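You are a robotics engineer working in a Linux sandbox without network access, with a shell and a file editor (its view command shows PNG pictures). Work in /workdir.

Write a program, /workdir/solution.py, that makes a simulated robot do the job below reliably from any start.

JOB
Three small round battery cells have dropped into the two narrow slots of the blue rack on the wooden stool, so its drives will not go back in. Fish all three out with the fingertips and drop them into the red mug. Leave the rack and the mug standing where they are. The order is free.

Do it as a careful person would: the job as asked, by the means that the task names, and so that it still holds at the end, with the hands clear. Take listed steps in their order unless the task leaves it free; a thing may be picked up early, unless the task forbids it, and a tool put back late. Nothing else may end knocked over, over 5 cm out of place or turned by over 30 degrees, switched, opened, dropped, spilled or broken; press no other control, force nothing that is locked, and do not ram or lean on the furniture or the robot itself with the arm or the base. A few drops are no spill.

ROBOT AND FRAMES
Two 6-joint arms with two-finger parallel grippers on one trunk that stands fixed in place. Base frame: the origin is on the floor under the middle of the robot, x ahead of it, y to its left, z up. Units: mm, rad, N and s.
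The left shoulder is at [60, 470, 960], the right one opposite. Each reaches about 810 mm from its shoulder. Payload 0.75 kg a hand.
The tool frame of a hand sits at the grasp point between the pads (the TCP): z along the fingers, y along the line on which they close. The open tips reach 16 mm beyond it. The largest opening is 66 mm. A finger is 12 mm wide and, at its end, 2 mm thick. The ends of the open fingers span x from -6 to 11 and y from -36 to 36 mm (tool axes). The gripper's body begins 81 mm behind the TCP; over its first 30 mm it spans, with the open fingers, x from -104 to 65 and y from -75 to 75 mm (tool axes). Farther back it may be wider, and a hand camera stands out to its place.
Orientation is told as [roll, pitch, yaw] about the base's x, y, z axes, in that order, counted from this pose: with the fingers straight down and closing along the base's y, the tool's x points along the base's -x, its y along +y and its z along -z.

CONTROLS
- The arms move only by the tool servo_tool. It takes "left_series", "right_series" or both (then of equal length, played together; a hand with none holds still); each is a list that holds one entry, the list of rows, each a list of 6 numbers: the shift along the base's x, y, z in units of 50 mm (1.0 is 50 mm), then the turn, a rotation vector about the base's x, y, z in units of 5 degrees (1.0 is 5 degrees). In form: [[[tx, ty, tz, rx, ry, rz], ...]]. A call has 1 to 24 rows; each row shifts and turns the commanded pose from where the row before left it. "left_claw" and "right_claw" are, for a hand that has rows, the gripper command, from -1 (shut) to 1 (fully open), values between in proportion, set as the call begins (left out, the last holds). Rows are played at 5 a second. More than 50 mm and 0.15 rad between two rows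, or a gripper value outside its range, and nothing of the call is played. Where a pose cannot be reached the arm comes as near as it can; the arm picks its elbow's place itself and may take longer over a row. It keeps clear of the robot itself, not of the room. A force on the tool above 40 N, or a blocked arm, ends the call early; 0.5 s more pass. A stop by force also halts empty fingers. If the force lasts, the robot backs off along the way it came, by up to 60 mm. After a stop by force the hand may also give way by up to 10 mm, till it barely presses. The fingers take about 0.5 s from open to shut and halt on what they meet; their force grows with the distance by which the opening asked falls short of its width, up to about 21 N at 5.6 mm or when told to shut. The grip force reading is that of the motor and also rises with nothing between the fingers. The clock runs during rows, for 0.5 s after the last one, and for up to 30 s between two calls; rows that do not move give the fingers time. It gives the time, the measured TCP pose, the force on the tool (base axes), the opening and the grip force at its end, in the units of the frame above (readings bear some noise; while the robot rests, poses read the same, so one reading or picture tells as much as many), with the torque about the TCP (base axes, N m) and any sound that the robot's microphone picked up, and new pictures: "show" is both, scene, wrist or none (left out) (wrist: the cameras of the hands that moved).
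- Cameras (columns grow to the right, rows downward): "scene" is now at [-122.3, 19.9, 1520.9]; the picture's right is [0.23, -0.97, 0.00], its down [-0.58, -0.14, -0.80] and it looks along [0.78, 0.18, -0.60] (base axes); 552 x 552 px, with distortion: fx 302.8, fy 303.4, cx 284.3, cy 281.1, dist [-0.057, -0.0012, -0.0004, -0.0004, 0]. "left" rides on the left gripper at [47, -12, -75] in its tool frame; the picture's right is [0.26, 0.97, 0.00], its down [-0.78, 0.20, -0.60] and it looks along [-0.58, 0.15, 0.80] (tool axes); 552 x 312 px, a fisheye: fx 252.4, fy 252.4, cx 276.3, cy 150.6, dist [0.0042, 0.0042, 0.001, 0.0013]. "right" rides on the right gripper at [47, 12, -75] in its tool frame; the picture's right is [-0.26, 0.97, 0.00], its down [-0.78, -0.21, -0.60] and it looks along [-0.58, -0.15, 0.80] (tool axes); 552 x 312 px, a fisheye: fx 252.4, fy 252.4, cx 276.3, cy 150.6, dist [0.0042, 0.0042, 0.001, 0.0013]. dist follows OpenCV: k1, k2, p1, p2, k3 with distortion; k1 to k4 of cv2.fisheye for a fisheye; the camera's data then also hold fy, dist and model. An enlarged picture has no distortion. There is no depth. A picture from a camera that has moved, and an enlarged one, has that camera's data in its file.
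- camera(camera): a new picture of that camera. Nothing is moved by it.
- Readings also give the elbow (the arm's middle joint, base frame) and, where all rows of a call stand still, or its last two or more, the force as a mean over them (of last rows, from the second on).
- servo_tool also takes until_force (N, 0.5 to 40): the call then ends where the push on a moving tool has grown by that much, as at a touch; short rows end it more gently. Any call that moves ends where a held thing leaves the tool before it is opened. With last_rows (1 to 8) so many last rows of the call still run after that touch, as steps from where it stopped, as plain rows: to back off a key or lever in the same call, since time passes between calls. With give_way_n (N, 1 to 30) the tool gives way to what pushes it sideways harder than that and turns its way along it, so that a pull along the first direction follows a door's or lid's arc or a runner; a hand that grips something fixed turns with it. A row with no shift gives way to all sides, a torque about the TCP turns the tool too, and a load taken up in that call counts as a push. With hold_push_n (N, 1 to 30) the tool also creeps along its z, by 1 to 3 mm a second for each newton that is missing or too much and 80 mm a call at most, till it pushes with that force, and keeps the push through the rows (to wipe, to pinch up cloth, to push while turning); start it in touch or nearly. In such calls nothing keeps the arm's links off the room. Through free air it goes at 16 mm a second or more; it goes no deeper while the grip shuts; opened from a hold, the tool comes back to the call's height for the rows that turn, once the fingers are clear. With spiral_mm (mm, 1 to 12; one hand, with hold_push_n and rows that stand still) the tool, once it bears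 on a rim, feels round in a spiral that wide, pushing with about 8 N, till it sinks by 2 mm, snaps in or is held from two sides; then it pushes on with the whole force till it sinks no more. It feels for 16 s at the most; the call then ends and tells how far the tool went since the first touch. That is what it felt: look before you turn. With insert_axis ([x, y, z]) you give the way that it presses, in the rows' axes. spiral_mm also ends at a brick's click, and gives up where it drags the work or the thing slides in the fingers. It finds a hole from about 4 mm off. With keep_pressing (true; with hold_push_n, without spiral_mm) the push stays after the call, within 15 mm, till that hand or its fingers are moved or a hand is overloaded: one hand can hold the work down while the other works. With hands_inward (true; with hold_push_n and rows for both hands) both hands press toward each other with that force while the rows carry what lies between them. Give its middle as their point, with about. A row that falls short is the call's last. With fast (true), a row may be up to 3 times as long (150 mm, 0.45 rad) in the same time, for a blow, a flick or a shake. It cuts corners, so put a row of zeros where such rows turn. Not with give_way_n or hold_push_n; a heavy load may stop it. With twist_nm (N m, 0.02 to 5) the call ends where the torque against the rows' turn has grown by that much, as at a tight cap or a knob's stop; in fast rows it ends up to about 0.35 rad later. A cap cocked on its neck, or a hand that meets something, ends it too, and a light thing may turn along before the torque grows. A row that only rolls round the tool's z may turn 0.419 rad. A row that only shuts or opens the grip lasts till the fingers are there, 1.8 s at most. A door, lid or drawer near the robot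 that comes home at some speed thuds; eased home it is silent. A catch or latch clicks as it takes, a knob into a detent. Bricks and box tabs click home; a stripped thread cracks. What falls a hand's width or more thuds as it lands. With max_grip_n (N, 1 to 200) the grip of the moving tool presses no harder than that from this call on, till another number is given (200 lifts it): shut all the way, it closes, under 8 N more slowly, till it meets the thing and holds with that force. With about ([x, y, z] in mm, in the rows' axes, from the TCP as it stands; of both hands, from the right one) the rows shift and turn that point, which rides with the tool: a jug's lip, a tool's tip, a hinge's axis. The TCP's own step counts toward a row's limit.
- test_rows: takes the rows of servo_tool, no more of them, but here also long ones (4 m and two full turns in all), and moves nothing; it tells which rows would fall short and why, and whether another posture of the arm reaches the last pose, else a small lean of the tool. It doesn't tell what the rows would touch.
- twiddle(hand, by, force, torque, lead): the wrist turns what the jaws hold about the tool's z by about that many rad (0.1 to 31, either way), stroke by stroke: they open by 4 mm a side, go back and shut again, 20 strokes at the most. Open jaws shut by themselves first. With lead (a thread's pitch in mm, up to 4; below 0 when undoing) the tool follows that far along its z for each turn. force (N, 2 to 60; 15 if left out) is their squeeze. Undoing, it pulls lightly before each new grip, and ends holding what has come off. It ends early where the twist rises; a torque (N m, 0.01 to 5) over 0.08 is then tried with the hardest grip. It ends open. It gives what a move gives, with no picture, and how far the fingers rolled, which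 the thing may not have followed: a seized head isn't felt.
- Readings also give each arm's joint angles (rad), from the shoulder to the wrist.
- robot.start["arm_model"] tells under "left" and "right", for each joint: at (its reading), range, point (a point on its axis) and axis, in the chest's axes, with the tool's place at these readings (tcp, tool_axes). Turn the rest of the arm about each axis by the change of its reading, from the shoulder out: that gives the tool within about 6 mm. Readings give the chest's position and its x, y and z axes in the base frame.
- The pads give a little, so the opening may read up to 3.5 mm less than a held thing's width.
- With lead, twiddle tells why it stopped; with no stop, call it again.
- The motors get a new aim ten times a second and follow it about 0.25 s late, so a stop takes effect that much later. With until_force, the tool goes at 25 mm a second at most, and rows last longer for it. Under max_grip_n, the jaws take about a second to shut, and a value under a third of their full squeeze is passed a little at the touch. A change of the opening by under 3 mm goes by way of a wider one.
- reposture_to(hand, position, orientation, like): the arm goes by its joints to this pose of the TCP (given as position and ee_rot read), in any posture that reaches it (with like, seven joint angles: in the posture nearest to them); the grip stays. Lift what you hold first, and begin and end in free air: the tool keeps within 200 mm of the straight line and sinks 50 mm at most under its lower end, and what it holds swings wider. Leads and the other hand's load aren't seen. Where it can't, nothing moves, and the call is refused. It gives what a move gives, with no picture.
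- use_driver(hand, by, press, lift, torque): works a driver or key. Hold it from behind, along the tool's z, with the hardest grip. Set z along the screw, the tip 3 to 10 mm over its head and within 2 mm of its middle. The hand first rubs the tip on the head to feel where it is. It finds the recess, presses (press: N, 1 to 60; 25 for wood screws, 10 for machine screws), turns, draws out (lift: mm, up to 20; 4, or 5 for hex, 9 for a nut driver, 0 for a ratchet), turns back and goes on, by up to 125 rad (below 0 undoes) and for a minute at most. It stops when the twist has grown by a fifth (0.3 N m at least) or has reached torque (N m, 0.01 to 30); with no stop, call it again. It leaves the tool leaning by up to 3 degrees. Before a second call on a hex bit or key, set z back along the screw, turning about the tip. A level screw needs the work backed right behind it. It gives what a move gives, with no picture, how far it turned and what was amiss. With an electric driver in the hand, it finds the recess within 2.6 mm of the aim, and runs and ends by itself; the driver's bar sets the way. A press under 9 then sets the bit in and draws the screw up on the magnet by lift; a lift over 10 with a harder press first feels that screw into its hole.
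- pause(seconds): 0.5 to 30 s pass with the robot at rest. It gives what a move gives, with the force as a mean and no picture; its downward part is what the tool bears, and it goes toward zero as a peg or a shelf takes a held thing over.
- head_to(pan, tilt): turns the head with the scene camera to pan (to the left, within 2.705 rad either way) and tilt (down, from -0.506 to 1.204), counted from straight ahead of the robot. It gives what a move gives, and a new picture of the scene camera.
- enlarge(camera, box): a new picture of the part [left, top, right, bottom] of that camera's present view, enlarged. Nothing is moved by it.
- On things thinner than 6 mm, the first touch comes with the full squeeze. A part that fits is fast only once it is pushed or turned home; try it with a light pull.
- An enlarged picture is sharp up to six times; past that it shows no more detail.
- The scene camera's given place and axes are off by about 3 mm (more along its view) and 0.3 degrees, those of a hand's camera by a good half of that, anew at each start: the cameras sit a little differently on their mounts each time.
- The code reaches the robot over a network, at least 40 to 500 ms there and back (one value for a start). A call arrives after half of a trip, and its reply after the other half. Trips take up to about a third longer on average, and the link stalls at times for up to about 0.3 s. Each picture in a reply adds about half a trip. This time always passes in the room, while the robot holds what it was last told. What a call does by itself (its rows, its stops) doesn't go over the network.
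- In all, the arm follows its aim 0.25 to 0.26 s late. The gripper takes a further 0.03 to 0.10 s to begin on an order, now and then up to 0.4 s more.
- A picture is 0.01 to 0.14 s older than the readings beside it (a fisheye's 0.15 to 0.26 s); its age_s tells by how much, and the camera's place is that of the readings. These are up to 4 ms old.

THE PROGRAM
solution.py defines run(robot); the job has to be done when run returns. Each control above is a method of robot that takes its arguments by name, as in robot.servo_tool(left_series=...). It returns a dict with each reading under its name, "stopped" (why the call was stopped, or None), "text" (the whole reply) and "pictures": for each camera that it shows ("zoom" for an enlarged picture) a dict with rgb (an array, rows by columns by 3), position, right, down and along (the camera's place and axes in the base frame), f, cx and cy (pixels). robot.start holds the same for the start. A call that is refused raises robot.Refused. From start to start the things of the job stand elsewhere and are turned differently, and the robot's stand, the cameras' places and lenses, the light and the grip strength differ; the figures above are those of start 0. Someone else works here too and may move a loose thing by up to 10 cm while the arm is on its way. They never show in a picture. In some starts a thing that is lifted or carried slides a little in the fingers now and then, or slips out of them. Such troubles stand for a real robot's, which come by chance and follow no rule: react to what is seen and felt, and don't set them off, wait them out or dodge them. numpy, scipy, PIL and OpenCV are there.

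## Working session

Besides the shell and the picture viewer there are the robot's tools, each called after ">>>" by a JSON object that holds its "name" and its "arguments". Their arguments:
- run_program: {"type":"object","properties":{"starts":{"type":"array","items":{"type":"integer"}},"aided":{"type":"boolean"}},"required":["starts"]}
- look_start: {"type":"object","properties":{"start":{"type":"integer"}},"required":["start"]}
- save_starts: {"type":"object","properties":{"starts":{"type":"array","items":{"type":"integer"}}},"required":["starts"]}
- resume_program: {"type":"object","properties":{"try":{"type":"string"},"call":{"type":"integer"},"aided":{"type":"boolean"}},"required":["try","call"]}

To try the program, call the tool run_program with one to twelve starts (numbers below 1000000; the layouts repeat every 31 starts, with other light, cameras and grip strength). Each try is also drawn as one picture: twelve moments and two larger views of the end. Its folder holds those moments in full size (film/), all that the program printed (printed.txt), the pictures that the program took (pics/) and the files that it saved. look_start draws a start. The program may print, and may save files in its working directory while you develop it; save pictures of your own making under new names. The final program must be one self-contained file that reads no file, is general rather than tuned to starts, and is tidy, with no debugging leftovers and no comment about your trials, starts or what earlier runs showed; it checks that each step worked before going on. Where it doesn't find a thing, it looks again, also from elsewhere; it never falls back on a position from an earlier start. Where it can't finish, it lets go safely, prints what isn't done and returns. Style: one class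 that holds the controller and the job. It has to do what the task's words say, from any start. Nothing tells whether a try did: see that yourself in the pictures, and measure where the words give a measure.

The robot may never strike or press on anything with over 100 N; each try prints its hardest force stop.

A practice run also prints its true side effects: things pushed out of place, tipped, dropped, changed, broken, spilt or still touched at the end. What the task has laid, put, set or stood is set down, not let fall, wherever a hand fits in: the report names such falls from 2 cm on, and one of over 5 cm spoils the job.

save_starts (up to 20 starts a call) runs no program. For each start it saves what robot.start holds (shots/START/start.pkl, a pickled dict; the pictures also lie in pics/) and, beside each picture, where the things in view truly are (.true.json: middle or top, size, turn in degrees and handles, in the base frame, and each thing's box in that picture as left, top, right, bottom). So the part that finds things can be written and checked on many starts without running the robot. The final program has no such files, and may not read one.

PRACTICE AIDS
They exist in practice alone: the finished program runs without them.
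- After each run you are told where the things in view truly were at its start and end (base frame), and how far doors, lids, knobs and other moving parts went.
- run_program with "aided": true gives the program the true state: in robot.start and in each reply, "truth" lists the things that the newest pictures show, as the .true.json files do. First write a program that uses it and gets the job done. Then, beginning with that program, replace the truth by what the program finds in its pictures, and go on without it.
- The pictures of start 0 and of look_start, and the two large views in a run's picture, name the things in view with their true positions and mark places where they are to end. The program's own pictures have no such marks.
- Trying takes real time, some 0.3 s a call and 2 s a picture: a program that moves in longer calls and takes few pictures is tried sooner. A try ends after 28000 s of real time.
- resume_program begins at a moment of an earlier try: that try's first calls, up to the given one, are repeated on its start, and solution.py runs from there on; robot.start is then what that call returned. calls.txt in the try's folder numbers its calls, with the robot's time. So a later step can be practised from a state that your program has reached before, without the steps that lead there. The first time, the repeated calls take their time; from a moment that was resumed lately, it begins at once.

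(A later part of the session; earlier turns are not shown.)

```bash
            if not len(rays):
                break
            found = []
            for level, (tilts, azimuths, freedom, weight) in product((0, SLOT_FLOOR, RACK_TOP), attitudes):
                angles = np.radians(list(product(tilts, azimuths)))
                centres, axes = resting_cells(self.rack[2, 3] + level, np.c_[0 * angles, angles])
                anchors = centres + 14 * axes
                spots = eyes + rays * ((anchors[:, None, 2] - eyes[:, 2]) / rays[:, 2])[..., None]
                states = np.c_[(spots - anchors[:, None])[..., :2].reshape(-1, 2), angles.repeat(len(rays), 0)]
                support, _ = self.rate_cells(views, level, states, 8)
                if support.max() > 40:
                    cell = self.refine_cell(views, level, states[support.argmax()], freedom)
                    if cell.support > 120 and cell.share > 0.55:
                        found.append((weight * cell.support, cell))
            if not found:
                break
            cell = max(found, key=lambda entry: entry[0])[1]
            cells.append(cell)
            for view in views:
                covered = hull_mask(view, cell_points(cell.centre, cell.axis), 3)
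                view.foreign[covered] = np.minimum(view.foreign[covered], 0)
        return cells

    @staticmethod
    def foreign_rays(views):
        """Origins and directions of rays through the middles of the foreign patches."""
        eyes, rays = [], []
        for view in views:
            inside = cv2.distanceTransform((view.foreign > 0).astype(np.uint8), cv2.DIST_L2, 3)
            ridge = (inside * view.depth / view.f > 2) & (inside > cv2.dilate(inside, np.ones((5, 5))) - 1.2)
            pixels = np.argwhere(ridge)[:, ::-1]
            pixels = pixels[::1 + len(pixels) // 100]
            rays.append(rays_through(view, pixels))
            eyes.append(np.tile(view.pose[:3, 3], (len(pixels), 1)))
        return np.vstack(eyes), np.vstack(rays)

    def survey(self):
        """With the hands parked, find rack, mug and seat afresh; gives the head's view of them."""
        for _ in range(3):
            if self.rack is None:
                self.find_rack()
            seat = self.seat
            view = self.scene_zoom(*((seat.centre + 35 * UP, seat.radius + 25) if seat else (self.rack[:3, 3], 300)))
            rack, share, _ = fit_outline(view, rack_outline, self.rack, [10, 10, 0, 0, 0, 0.1], (15, 8, 4, 3))
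            self.rack = rack if share > 0.6 else None
            self.mug = None if self.rack is None else self.find_mug(view)
            if self.mug is not None:
                if seat is None:
                    self.find_seat(view)
                    view = self.scene_zoom(self.seat.centre + 35 * UP, self.seat.radius + 25)
                return view
            self.rack = self.seat = None
        raise RuntimeError("the mug is not to be seen")

    def look_over_rack(self, arm):
        """Bring an open hand above the rack, and measure its camera and its true place there."""
        top = to_world(self.rack, RACK_TOP * UP)
        azimuth = self.azimuth(arm, top)
        for height, swing in ((125, 0), (150, 0.25), (105, -0.25)):
            poses = (tips_at(leaning(azimuth + swing, 0.2), top + height * UP - back * heading(azimuth))
                     for back in range(50, 300, 15))
            goal = next((pose for pose in poses if self.reaches(arm, pose)), None)
            if goal is None:
                continue
            self.move(arm, [goal], 200, FULL_GAP)
            view = self.hand_zoom(arm)
            if self.calibrate_camera(arm, view):
                self.mask_fingers(arm, view)
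                if self.locate_hand(arm, view):
                    return view
        raise RuntimeError(f"the {arm.name} hand's camera does not make out the rack")

    # -------------------------------------------------------------- planning

    def clearance(self, points, cells):
        """Distance of points from the seat, the rack, the mug and the given cells."""
        distances = [points[..., 2] - self.rack[2, 3] + 3, rack_distance(to_local(self.rack, points)),
                     mug_distance(to_local(self.mug, points)) - 2]
        return np.min(distances + [cell_distance(cell, points) for cell in cells], axis=0)

    def plan_grasp(self, arm, cell):
        """The best way for this arm to pinch a cell by its sides, or None."""
        azimuth = self.azimuth(arm, cell.centre)
        rotations, tips, merits = [], [], []
        for lean, swing in product(np.radians(np.arange(8, 54, 4)), np.radians(np.arange(-75, 76, 5))):
            natural = leaning(azimuth + swing, lean)
            fingers = natural[:, 2]
            if not self.within_span(arm, cell.centre - 30 * fingers, fingers):
                continue
            closing = unit(np.cross(fingers, cell.axis))
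            closing *= 1 if closing @ heading(azimuth + np.pi / 2) > 0 else -1
            roll = np.arccos(np.clip(closing @ heading(azimuth + np.pi / 2), -1, 1))
            for along, depth in product((-18, -14, -9, -4, 0, 4, 9, 14, 18, 21), (3, 5, 7, 10)):
                rotations.append(np.c_[np.cross(closing, fingers), closing, fingers])
                tips.append(cell.centre + along * cell.axis + depth * fingers)
                lever = abs(along) * np.hypot(*cell.axis[:2])
                merits.append(0.45 * min(depth, 7) + 0.05 * depth + 0.3 * min(CELL_HALF - abs(along), 10)
                              - 0.1 * lever - 2 * lean - roll - 3 * abs(closing[2]))
        if not rotations:
            return None
        rotations, tips, merits = np.array(rotations), np.array(tips), np.array(merits)
        keep = self.within_span(arm, tips - rotations @ TIP, rotations[:, :, 2]) & (self.clearance(tips, []) > 3)
        rotations, tips, merits = rotations[keep], tips[keep], merits[keep]
        gaps = (20, 22, 25, 28, 34)
        rooms = np.array([self.clearance(tips[:, None] + (hand_points(gap) - TIP) @ rotations.transpose(0, 2, 1),
                                         self.cells).min(1, initial=np.inf) for gap in gaps])
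        shut = self.clearance(tips[:, None] + (hand_points(12) - TIP) @ rotations.transpose(0, 2, 1), [])
        rooms = np.minimum(rooms, shut.min(1, initial=np.inf))
        scores = np.where(rooms > 0.5, merits + np.minimum(rooms, 4) + 0.15 * rooms, -np.inf)
        for index in np.argsort(-scores, axis=None)[:60]:
            g, k = np.unravel_index(index, scores.shape)
            pose = tips_at(rotations[k], tips[k])
            if scores[g, k] > -np.inf and self.reaches(arm, pose) and self.reaches(arm, shifted(pose, 45 * UP)):
                return SimpleNamespace(arm=arm, cell=cell, pose=pose, gap=gaps[g], room=rooms[g, k],
                                       score=scores[g, k])
        return None

    def plan_release(self, arm, held):
        """The lowest pose that puts the held cell (points, tool frame) into the mug's mouth, or None."""
        mouth = to_world(self.mug, MUG_HEIGHT * UP)
        azimuth = self.azimuth(arm, mouth)
        hand = hand_points(24)
        options = []
        for lean, short in product(np.radians(np.arange(16, 76, 2)), (0, 2, 4, 6)):
            rotation = leaning(azimuth, lean)
            pose = pose_of(rotation, mouth - short * heading(azimuth) - rotation @ held.mean(0))
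            cell = to_world(pose, held) - mouth
            room = MUG_RADIUS - MUG_WALL - np.hypot(cell[:, 0], cell[:, 1]).max()
            for height in np.arange(-38, 6, 2) - cell[:, 2].min():
                goal = shifted(pose, height * UP)
                if (room > 3 and self.within_span(arm, goal[:3, 3], goal[:3, 2])
                        and self.clearance(to_world(goal, hand), self.cells).min() > 5):
                    options.append((min(room, 12) - 0.3 * short - 0.1 * height - 3 * lean, goal))
        options.sort(key=lambda option: -option[0])
        return next((goal for _, goal in options if self.reaches(arm, goal)), None)

    def leaned_to_reach(self, arm, pose):
        """The pose, leaned outward about the fingertips no more than the arm's reach needs."""
        tips = to_world(pose, TIP)
        outward = heading(self.azimuth(arm, tips))
        for back, extra in product(range(0, 60, 3), np.radians(np.arange(0, 40, 2))):
            trial = tips_at(turn(np.cross(outward, UP) * extra) @ pose[:3, :3], tips - back * outward)
            if self.within_span(arm, trial[:3, 3], trial[:3, 2]) and self.reaches(arm, trial):
                return trial
        raise RuntimeError(f"the {arm.name} arm does not reach that far")

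    # ------------------------------------------------------------------- job

    def holding(self, arm):
        return 7 < self.gap(arm) < 19

    def pinch(self, grasp):
        """Close in on a cell by looks of the hand's camera, and shut on it; gives it in the tool frame."""
        arm, cell, goal = grasp.arm, grasp.cell, grasp.pose
        fingers = goal[:3, 2]
        free = (cell_points(cell.centre, cell.axis)[:, 2].max() + 7 - to_world(goal, TIP)[2]) / -fingers[2]
        self.move(arm, [shifted(goal, -(free + 45) * fingers), shifted(goal, -(free + 15) * fingers)], 120, grasp.gap)
        for back in (free, free / 3, 0):
            view = self.hand_zoom(arm)
            self.mask_fingers(arm, view)
            if not self.locate_hand(arm, view) and cell.level > 0:
                raise RuntimeError("the rack is not where it was seen")
            self.mark_foreign(view, with_seat=cell.level == 0)
            seen = self.refine_cell([view], cell.level, cell.state, (1.5, 1.5, 0, 0))
            if seen.share < 0.5:
                raise RuntimeError("the cell is not where it was seen")
            goal, cell = shifted(goal, seen.centre - cell.centre), seen
            if not self.settle(arm, shifted(goal, -back * fingers), (2, 1.2, 4 if back else 2), 40):
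                raise RuntimeError("the hand does not come to rest at the cell")
        self.grip(arm, 0)
        if not self.holding(arm):
            raise RuntimeError("the fingers did not close on the cell")
        held = to_local(self.pose(arm), cell_points(cell.centre, cell.axis))
        return held - [0, held[:, 1].mean(), 0]

    def carry(self, arm, held):
        """Lift the held cell clear, take it to the mug and let go inside its mouth."""
        pose = self.pose(arm)
        clear = shifted(pose, max(self.rack[2, 3] + RACK_TOP + 6 - to_world(pose, held)[:, 2].min(), 20) * UP)
        self.move(arm, [self.leaned_to_reach(arm, clear)], 70)
        rim = self.mug[2, 3] + MUG_HEIGHT

        def above_rim(low):
            return self.leaned_to_reach(arm, shifted(low, max(rim + 15 - to_world(low, held)[:, 2].min(), 0) * UP))

        self.move(arm, [above_rim(clear)], 120)
        if not self.holding(arm):
            raise RuntimeError("the cell slipped out while it was lifted")
        mug = self.find_mug(self.scene_zoom(self.seat.centre + 35 * UP, self.seat.radius + 25))
        if mug is not None:
            self.mug = mug
        view = self.hand_zoom(arm)
        self.mask_fingers(arm, view)
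        self.locate_hand(arm, view)
        goal = self.plan_release(arm, held)
        if goal is None:
            raise RuntimeError("the mug is out of reach")
        self.move(arm, [above_rim(goal)], 120)
        self.settle(arm, goal, (3, 3, 3), 60)
        view = self.hand_zoom(arm)
        self.scene_zoom(self.mug[:3, 3] + 60 * UP, 140)
        if not self.holding(arm):
            raise RuntimeError("the cell slipped out on the way to the mug")
        self.grip(arm, 22)
        self.delivered += 1

    def withdraw(self, arm):
        """Draw the fingers back the way they point, then up, and park."""
        pose = self.pose(arm)
        back = shifted(pose, -35 * pose[:3, 2] + 10 * UP)
        rise = max(self.rack[2, 3] + MUG_HEIGHT + 70 - back[2, 3], 0)
        self.move(arm, [back, self.leaned_to_reach(arm, shifted(back, rise * UP - 30 * pose[:3, 2]))], 100)
        self.park(arm)

    def run(self):
        for arm in self.arms:
            self.park(arm)
        for _ in range(3):
            arm = self.arms[0]
            views = [self.survey(), self.look_over_rack(arm)]
            self.mark_foreign(views[0])
            self.mark_foreign(views[1], False)
            self.cells = self.find_cells(views)
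            cell = max(self.cells, key=lambda c: c.level)
            grasp = self.plan_grasp(arm, cell)
            held = self.pinch(grasp)
            self.cells = [other for other in self.cells if other is not cell]
            self.carry(arm, held)
            self.withdraw(arm)


def run(robot):
    CellJob(robot).run()
E
cat > hook.py <<'E'


# ---- development hook
import pickle as _pk, time as _tm, traceback as _tb
np.set_printoptions(precision=1, suppress=True, linewidth=220)
_LOG=[];_J=[None]
def _p(*a):
    j=_J[0];print('[%5.1f #%d]'%(j.reading.get('time',0) if j else 0,len(_LOG)-1),*a)
class _Spy:
    def __init__(s,r): s._r=r;s.start=r.start;s.Refused=r.Refused;_LOG.append(('start',{},r.start))
    def __getattr__(s,n):
        def f(**k):
            try: o=getattr(s._r,n)(**k)
            except s.Refused as e:
                _p('REFUSED',n,e);raise
            _LOG.append((n,k,o))
            ex=[l for l in o['text'].split('\n') if not l.startswith(('time','left_','right_','chest','head pan','right joints','left joints')) and 'times;' not in l]
            if o['stopped'] or ex: _p('!!',n,o['stopped'],ex)
            return o
        return f
def _wrap(name,show):
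    f=getattr(CellJob,name,None)
    if f is None: return
    def g(self,*a,**k):
        t=_tm.process_time();r=f(self,*a,**k);t=_tm.process_time()-t
        try: m=show(self,r,*a,**k)
        except Exception as e: m='hook error %r'%e
        if m is not None: _p(name,m,'(%.1fs)'%t if t>.5 else '')
        return r
    setattr(CellJob,name,g)
def _cell(s,c): return '%s ax%s lv%d sup%.0f sh%.2f'%(to_local(s.rack,c.centre),np.round(c.axis@s.rack[:3,:3],2).tolist(),c.level,c.support,c.share)
def _lean(p): return np.degrees(np.arccos(-p[2,2]))
def _mv(s,r,arm,goals,*a,**k):
    g=goals[-1];p=s.pose(arm)
    return '%s tips %s lean %.0f err %s q %s F %.0f gap %.1f'%(arm.name[0],to_local(s.rack,to_world(p,TIP)) if s.rack is not None else '',_lean(p),to_local(g,to_world(p,TIP))-TIP,np.round(s.joints(arm),2).tolist(),np.linalg.norm(s.reading[arm.name+'_force']),s.gap(arm))
_wrap('move',_mv)
_wrap('grip',lambda s,r,arm,g,*a,**k:'%s gap %.1f force %.1f'%(g,s.gap(arm),s.reading[arm.name+'_grasp_force']))
_wrap('find_cells',lambda s,r,v,*a:' | '.join(_cell(s,c) for c in r))
_wrap('refine_cell',lambda s,r,v,l,st,fr:_cell(s,r) if fr[0]<2 else None)
_wrap('find_mug',lambda s,r,v,*a:'none' if r is None else '%s yaw %.0f box-middle %s rel %s'%(r[:3,3],np.degrees(np.arctan2(r[1,0],r[0,0])),to_world(r,np.array([19.,0,0])),to_local(s.rack,r[:3,3])))
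_wrap('find_seat',lambda s,r,v:'%s r %d'%(to_local(s.rack,s.seat.centre),s.seat.radius))
_wrap('survey',lambda s,r:'rack %s yaw %.1f'%(s.rack[:3,3],np.degrees(np.arctan2(s.rack[1,0],s.rack[0,0]))))
_wrap('calibrate_camera',lambda s,r,arm,v:'%s %s share %.2f'%(r,arm.mount[:3,3],_F[0][1]))
_wrap('locate_hand',lambda s,r,arm,v,*a,**k:'%s share %.2f n %d tips %s bias %s %s'%(r,_F[0][1],_F[0][2],to_local(s.rack,to_world(s.pose(arm),TIP)),np.round(arm.bias[:6]*1e3),arm.bias[6:]))
_wrap('plan_grasp',lambda s,r,arm,c,*a:arm.name+' none' if r is None else '%s tips %s lean %.0f z %s y %s gap %d room %.1f score %.1f'%(arm.name,to_local(s.rack,to_world(r.pose,TIP)),_lean(r.pose),np.round(r.pose[:3,2]@s.rack[:3,:3],2).tolist(),np.round(r.pose[:3,1]@s.rack[:3,:3],2).tolist(),r.gap,r.room,r.score))
_wrap('plan_release',lambda s,r,arm,h:arm.name+' none' if r is None else '%s tips-mug %s cell-mug %s lean %.0f'%(arm.name,to_world(r,TIP)-s.mug[:3,3],to_world(r,h.mean(0))-s.mug[:3,3],_lean(r)))
_F=[None];_fo=fit_outline
def fit_outline(*a,**k):
    _F[0]=_fo(*a,**k);return _F[0]
def run(robot):
    _LOG.clear();_J[0]=None
    try:
        _J[0]=CellJob(_Spy(robot));_J[0].run()
    except Exception:
        print(_tb.format_exc())
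    finally:
        _pk.dump(_LOG,open('log.pkl','wb'))
        print('\n'*3+'.'*1500)
        print('delivered',_J[0].delivered)
E
cat > t1.py <<'E'
import pickle,sys
exec(open('main.py').read()+open('hook.py').read())
ims=[]
for s in (3,11,19,30):
    L=pickle.load(open(f'runs/007_start{s}/log.pkl','rb'))
    Z={t:o for t,o in L[::-1]}
    class R:
        start=L[0][1]
        def enlarge(s,camera,box): return R.nxt
    j=CellJob(R());_J[0]=j
    r=np.array([x for x in R.start['truth'] if x['name']=='disk rack'][0]['centre'])
    R.nxt=Z['rack'];t=_tm.time();print(j.fit_rack_near(r+[20,0,-30]),j.rack[:3,3],r,_tm.time()-t,[(x['centre'],x['yaw']) for x in R.start['truth'] if x['name']=='mug'])
    R.nxt=Z['stool'];v=j.survey()
    j.reading=Z['view'];R.nxt=Z['w'];a=j.arms[0];w=j.hand_zoom(a);j.calibrate_camera(a,w);j.mask_fingers(a,w);j.locate_hand(a,w)
    j.mark_foreign(v);j.mark_foreign(w)
    ims.append(np.vstack([cv2.resize((x.foreign*127+127).astype('u1'),(400,400)) for x in(v,w)]))
    j.mark_foreign(w,False)
    j.cells=j.find_cells([v,w])
    for c in j.cells:
        for a in j.arms:
            g=j.plan_grasp(a,c)
            if g: j.plan_release(a,to_local(g.pose,cell_points(c.centre,c.axis)))
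cv2.imwrite('/tmp/a.png',np.hstack(ims))
E
python3 t1.py
```

```text
True [ 486.6 -146.5  735. ] [ 488. -148.  761.] 0.27153515815734863 [([560.0, -42.0, 786.0], 125.0)]
[  0.0 #-1] find_mug [568.8 -54.4 735. ] yaw 120 box-middle [559.3 -38.  735. ] rel [ -7.4 123.1   0. ] 
[  0.0 #-1] find_seat [-7.2 56.6  0. ] r 160 
[  0.0 #-1] survey rack [ 486.8 -146.5  735. ] yaw -45.1 
[  8.7 #-1] calibrate_camera True [ 48.   13.  -77.6] share 0.97 
[  8.7 #-1] locate_hand True share 0.84 n 131 tips [  1.9 -62.1 162.5] bias [ 10.   4.   4. -21.  -0. -31.] [-0.   0.3 -0.4] 
[  8.7 #-1] find_cells [ 0.2 30.2 52. ] ax[-0.01, -1.0, 0.0] lv45 sup1238 sh1.00 | [-30.5  30.   30.5] ax[0.0, 0.0, 1.0] lv6 sup671 sh0.96 | [30.8 30.8 30.5] ax[0.0, 0.0, 1.0] lv6 sup635 sh0.99 (1.6s)
[  8.7 #-1] plan_grasp right tips [ 0.3 31.6 42.1] lean 8 z [0.01, 0.14, -0.99] y [-1.0, 0.01, -0.0] gap 22 room 4.6 score 10.9 (6.6s)
[  8.7 #-1] plan_release right tips-mug [ 5.8  4.7 91.3] cell-mug [ 0.  0. 98.] lean 48 (0.6s)
[  8.7 #-1] plan_grasp left none 
[  8.7 #-1] plan_grasp right tips [-30.2  31.9  37.8] lean 16 z [0.04, 0.27, -0.96] y [-0.99, 0.16, 0.0] gap 22 room 3.8 score 10.3 (8.4s)
[  8.7 #-1] plan_release right tips-mug [ 0.9  0.7 89.5] cell-mug [ 0.   0.  82.1] lean 22 (0.6s)
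[  8.7 #-1] plan_grasp left tips [-26.1  29.4  46.1] lean 40 z [0.64, -0.09, -0.77] y [0.14, 0.99, 0.0] gap 20 room 1.8 score 5.3 (0.8s)
[  8.7 #-1] plan_release left tips-mug [ 2.4 -2.4 97.8] cell-mug [ 0.   0.  81.9] lean 44 
[  8.7 #-1] plan_grasp right tips [30.4 33.2 37.9] lean 20 z [-0.06, 0.34, -0.94] y [-0.99, -0.17, 0.0] gap 22 room 3.8 score 9.8 (8.3s)
[  8.7 #-1] plan_release right tips-mug [ 1.7  1.3 89.2] cell-mug [ 0.   0.  81.7] lean 22 (0.6s)
[  8.7 #-1] plan_grasp left none 
True [491.7 -76.8 738. ] [488. -78. 761.] 0.263263463973999 [([629.0, 14.0, 786.0], -51.0)]
[  0.0 #-1] find_mug [620.4  28.5 738. ] yaw -50 box-middle [632.7  14.  738. ] rel [ 16.4 165.2   0. ] 
[  0.0 #-1] find_seat [-3.6 53.   0. ] r 160 
[  0.0 #-1] survey rack [492.  -76.7 738. ] yaw -45.0 
[  7.3 #-1] calibrate_camera True [ 46.5  12.1 -72.9] share 0.97 
[  7.3 #-1] locate_hand True share 0.84 n 132 tips [ -2.3 -61.9 163.7] bias [ 15.   9.  -7. -46.   2. -36.] [ 0.9  2.2 -0.1] 
[  7.3 #-1] find_cells [ 0.1 29.8 52. ] ax[-0.0, 1.0, 0.0] lv45 sup1222 sh1.00 | [-30.5  30.3  30.5] ax[0.0, 0.0, 1.0] lv6 sup685 sh0.99 | [30.5 30.6 30.5] ax[0.0, 0.0, 1.0] lv6 sup655 sh1.00 (1.6s)
[  7.3 #-1] plan_grasp right tips [ 0.2 31.9 42.2] lean 12 z [0.01, 0.21, -0.98] y [-1.0, -0.0, -0.01] gap 22 room 4.5 score 10.8 (5.4s)
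[  7.3 #-1] plan_release right tips-mug [ 6.1  5.4 94.6] cell-mug [  0.    0.  100.4] lean 54 
[  7.3 #-1] plan_grasp left tips [ 2.7 25.6 47.8] lean 32 z [0.53, -0.04, -0.85] y [0.85, 0.0, 0.53] gap 20 room 0.7 score 1.7 (1.4s)
[  7.3 #-1] plan_release left tips-mug [ 5.1 -4.  89.6] cell-mug [ 0.   0.  90.5] lean 44 
[  7.3 #-1] plan_grasp right tips [-30.1  32.7  37.9] lean 20 z [0.06, 0.34, -0.94] y [-0.99, 0.17, 0.0] gap 22 room 3.8 score 10.0 (7.1s)
[  7.3 #-1] plan_release right tips-mug [-1.2 -1.1 97.3] cell-mug [ 0.   0.  89.7] lean 50 
[  7.3 #-1] plan_grasp left tips [-28.5  30.5  46.9] lean 24 z [0.4, 0.04, -0.91] y [-0.1, 1.0, 0.0] gap 20 room 3.1 score 6.1 (3.2s)
[  7.3 #-1] plan_release left tips-mug [-1.6  1.2 98.8] cell-mug [ 0.  -0.  82.4] lean 38 
[  7.3 #-1] plan_grasp right tips [30.1 32.9 37.9] lean 20 z [-0.06, 0.34, -0.94] y [-0.99, -0.17, 0.0] gap 22 room 3.6 score 9.7 (6.5s)
[  7.3 #-1] plan_release right tips-mug [-1.2 -1.1 97.2] cell-mug [ 0.   0.  89.6] lean 50 
[  7.3 #-1] plan_grasp left tips [35.3 31.1 46.5] lean 44 z [0.69, 0.07, -0.72] y [-0.1, 0.99, 0.0] gap 20 room 1.6 score 4.7 (0.6s)
[  7.3 #-1] plan_release left tips-mug [ 4.7 -3.7 97.5] cell-mug [ 0.   0.  81.9] lean 40 
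True [526.2 -41.6 741.1] [523. -42. 761.] 0.2471942901611328 [([643.0, 45.0, 786.0], 11.0)]
[  0.0 #-1] find_mug [627.9  42.6 741.1] yaw 0 box-middle [646.9  42.6 741.1] rel [ 12.3 131.6   0. ] 
[  0.0 #-1] find_seat [-3.6 53.   0. ] r 160 
[  0.0 #-1] survey rack [526.1 -41.6 741.1] yaw -45.0 
[  7.6 #-1] calibrate_camera True [ 46.3  12.  -77.5] share 0.88 
[  7.6 #-1] locate_hand True share 0.84 n 134 tips [ -6.7 -58.3 165.5] bias [  9.  -5.   2. -17. -27.   2.] [-2.6 -0.5 -0.8] 
[  7.6 #-1] find_cells [ 0.1 29.6 52. ] ax[-0.0, 1.0, 0.0] lv45 sup1230 sh1.00 | [-30.4  30.5  30.5] ax[0.0, 0.0, 1.0] lv6 sup689 sh0.99 | [30.9 30.8 30.5] ax[0.0, 0.0, 1.0] lv6 sup660 sh0.99 (1.5s)
[  7.6 #-1] plan_grasp right tips [-0.1 32.4 45.6] lean 24 z [-0.02, 0.41, -0.91] y [-1.0, -0.0, 0.02] gap 25 room 4.7 score 10.3 (2.4s)
[  7.6 #-1] plan_release right tips-mug [  4.8   4.3 101.6] cell-mug [  0.    0.  104.5] lean 66 
[  7.6 #-1] plan_grasp left tips [ 2.7 25.1 47.8] lean 32 z [0.52, -0.09, -0.85] y [0.85, 0.0, 0.52] gap 20 room 0.6 score 1.5 (1.5s)
[  7.6 #-1] plan_release left tips-mug [ 5.3 -4.  92.1] cell-mug [ 0.   0.  92.7] lean 48 
[  7.6 #-1] plan_grasp right tips [-30.1  33.3  38.1] lean 24 z [0.03, 0.41, -0.91] y [-1.0, 0.08, 0.0] gap 20 room 3.1 score 9.2 (3.1s)
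[  7.6 #-1] plan_release right tips-mug [-1.4 -1.3 99. ] cell-mug [ 0.   0.  91.1] lean 58 
[  7.6 #-1] plan_grasp left tips [-28.3  30.7  46.9] lean 24 z [0.41, 0.03, -0.91] y [-0.09, 1.0, 0.0] gap 20 room 3.1 score 6.2 (3.2s)
[  7.6 #-1] plan_release left tips-mug [-1.1  0.9 98.8] cell-mug [ 0.   0.  82.3] lean 36 
[  7.6 #-1] plan_grasp right tips [30.6 34.1 42.3] lean 28 z [-0.04, 0.47, -0.88] y [-1.0, -0.09, 0.0] gap 22 room 4.0 score 8.9 (2.9s)
[  7.6 #-1] plan_release right tips-mug [-2.3 -2.  99.4] cell-mug [ 0.   0.  87.5] lean 58 
[  7.6 #-1] plan_grasp left tips [35.7 31.6 46.5] lean 44 z [0.68, 0.12, -0.72] y [-0.17, 0.99, 0.0] gap 20 room 1.7 score 4.7 (0.6s)
[  7.6 #-1] plan_release left tips-mug [ 4.8 -3.6 97.5] cell-mug [ 0.   0.  81.9] lean 40 
True [521.6 -43.5 736.7] [523. -42. 761.] 0.23780560493469238 [([641.0, 76.0, 786.0], 59.0)]
[  0.0 #-1] find_mug [629.2  59.3 736.7] yaw 60 box-middle [638.7  75.8 736.7] rel [  3.3 148.6   0. ] 
[  0.0 #-1] find_seat [-7.1 49.5  0. ] r 160 
[  0.0 #-1] survey rack [521.7 -43.4 736.7] yaw -45.0 
[  7.3 #-1] calibrate_camera True [ 43.   12.8 -73.5] share 0.92 
[  7.3 #-1] locate_hand True share 0.86 n 136 tips [ -8.  -58.5 169.8] bias [ -5. -14.  20.  43. -51.  20.] [-5.4 -5.1 -2.1] 
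[  7.3 #-1] find_cells [ 0.2 29.8 52. ] ax[0.0, 1.0, 0.0] lv45 sup1224 sh1.00 | [-30.5  30.3  30.5] ax[0.0, 0.0, 1.0] lv6 sup667 sh0.98 | [30.5 31.  30.5] ax[0.0, 0.0, 1.0] lv6 sup659 sh0.99 (1.5s)
[  7.3 #-1] plan_grasp right tips [ 0.3 34.5 43.2] lean 28 z [0.02, 0.47, -0.88] y [-1.0, 0.0, -0.02] gap 22 room 4.6 score 10.3 (2.3s)
[  7.3 #-1] plan_release right none 
[  7.3 #-1] plan_grasp left tips [ 3.7 32.8 46.1] lean 32 z [0.51, -0.14, -0.85] y [0.86, -0.0, 0.52] gap 20 room 0.6 score 2.6 (1.5s)
[  7.3 #-1] plan_release left tips-mug [ 1.7 -1.2 92.8] cell-mug [  0.    0.  100.1] lean 48 (0.5s)
[  7.3 #-1] plan_grasp right tips [-30.1  32.6  40.1] lean 28 z [0.08, 0.46, -0.88] y [-0.99, 0.17, 0.0] gap 22 room 4.2 score 9.0 (2.9s)
[  7.3 #-1] plan_release right tips-mug [ -3.   -2.8 103.6] cell-mug [ 0.   0.  94.6] lean 66 
[  7.3 #-1] plan_grasp left tips [-28.5  30.5  46.9] lean 24 z [0.41, 0.03, -0.91] y [-0.08, 1.0, 0.0] gap 20 room 3.2 score 6.3 (3.2s)
[  7.3 #-1] plan_release left tips-mug [-0.7  0.5 98.8] cell-mug [ 0.   0.  82.3] lean 34 (0.5s)
[  7.3 #-1] plan_grasp right tips [30.1 33.3 40.1] lean 28 z [-0.08, 0.46, -0.88] y [-0.98, -0.18, 0.0] gap 22 room 4.2 score 8.9 (2.8s)
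[  7.3 #-1] plan_release right tips-mug [ -3.   -2.8 103.4] cell-mug [ 0.   0.  94.4] lean 66 
[  7.3 #-1] plan_grasp left tips [35.3 31.8 46.5] lean 44 z [0.69, 0.12, -0.72] y [-0.17, 0.99, 0.0] gap 20 room 1.5 score 4.5 (0.7s)
[  7.3 #-1] plan_release left tips-mug [ 5.7 -4.1 97.3] cell-mug [ 0.   0.  82.2] lean 36 
```

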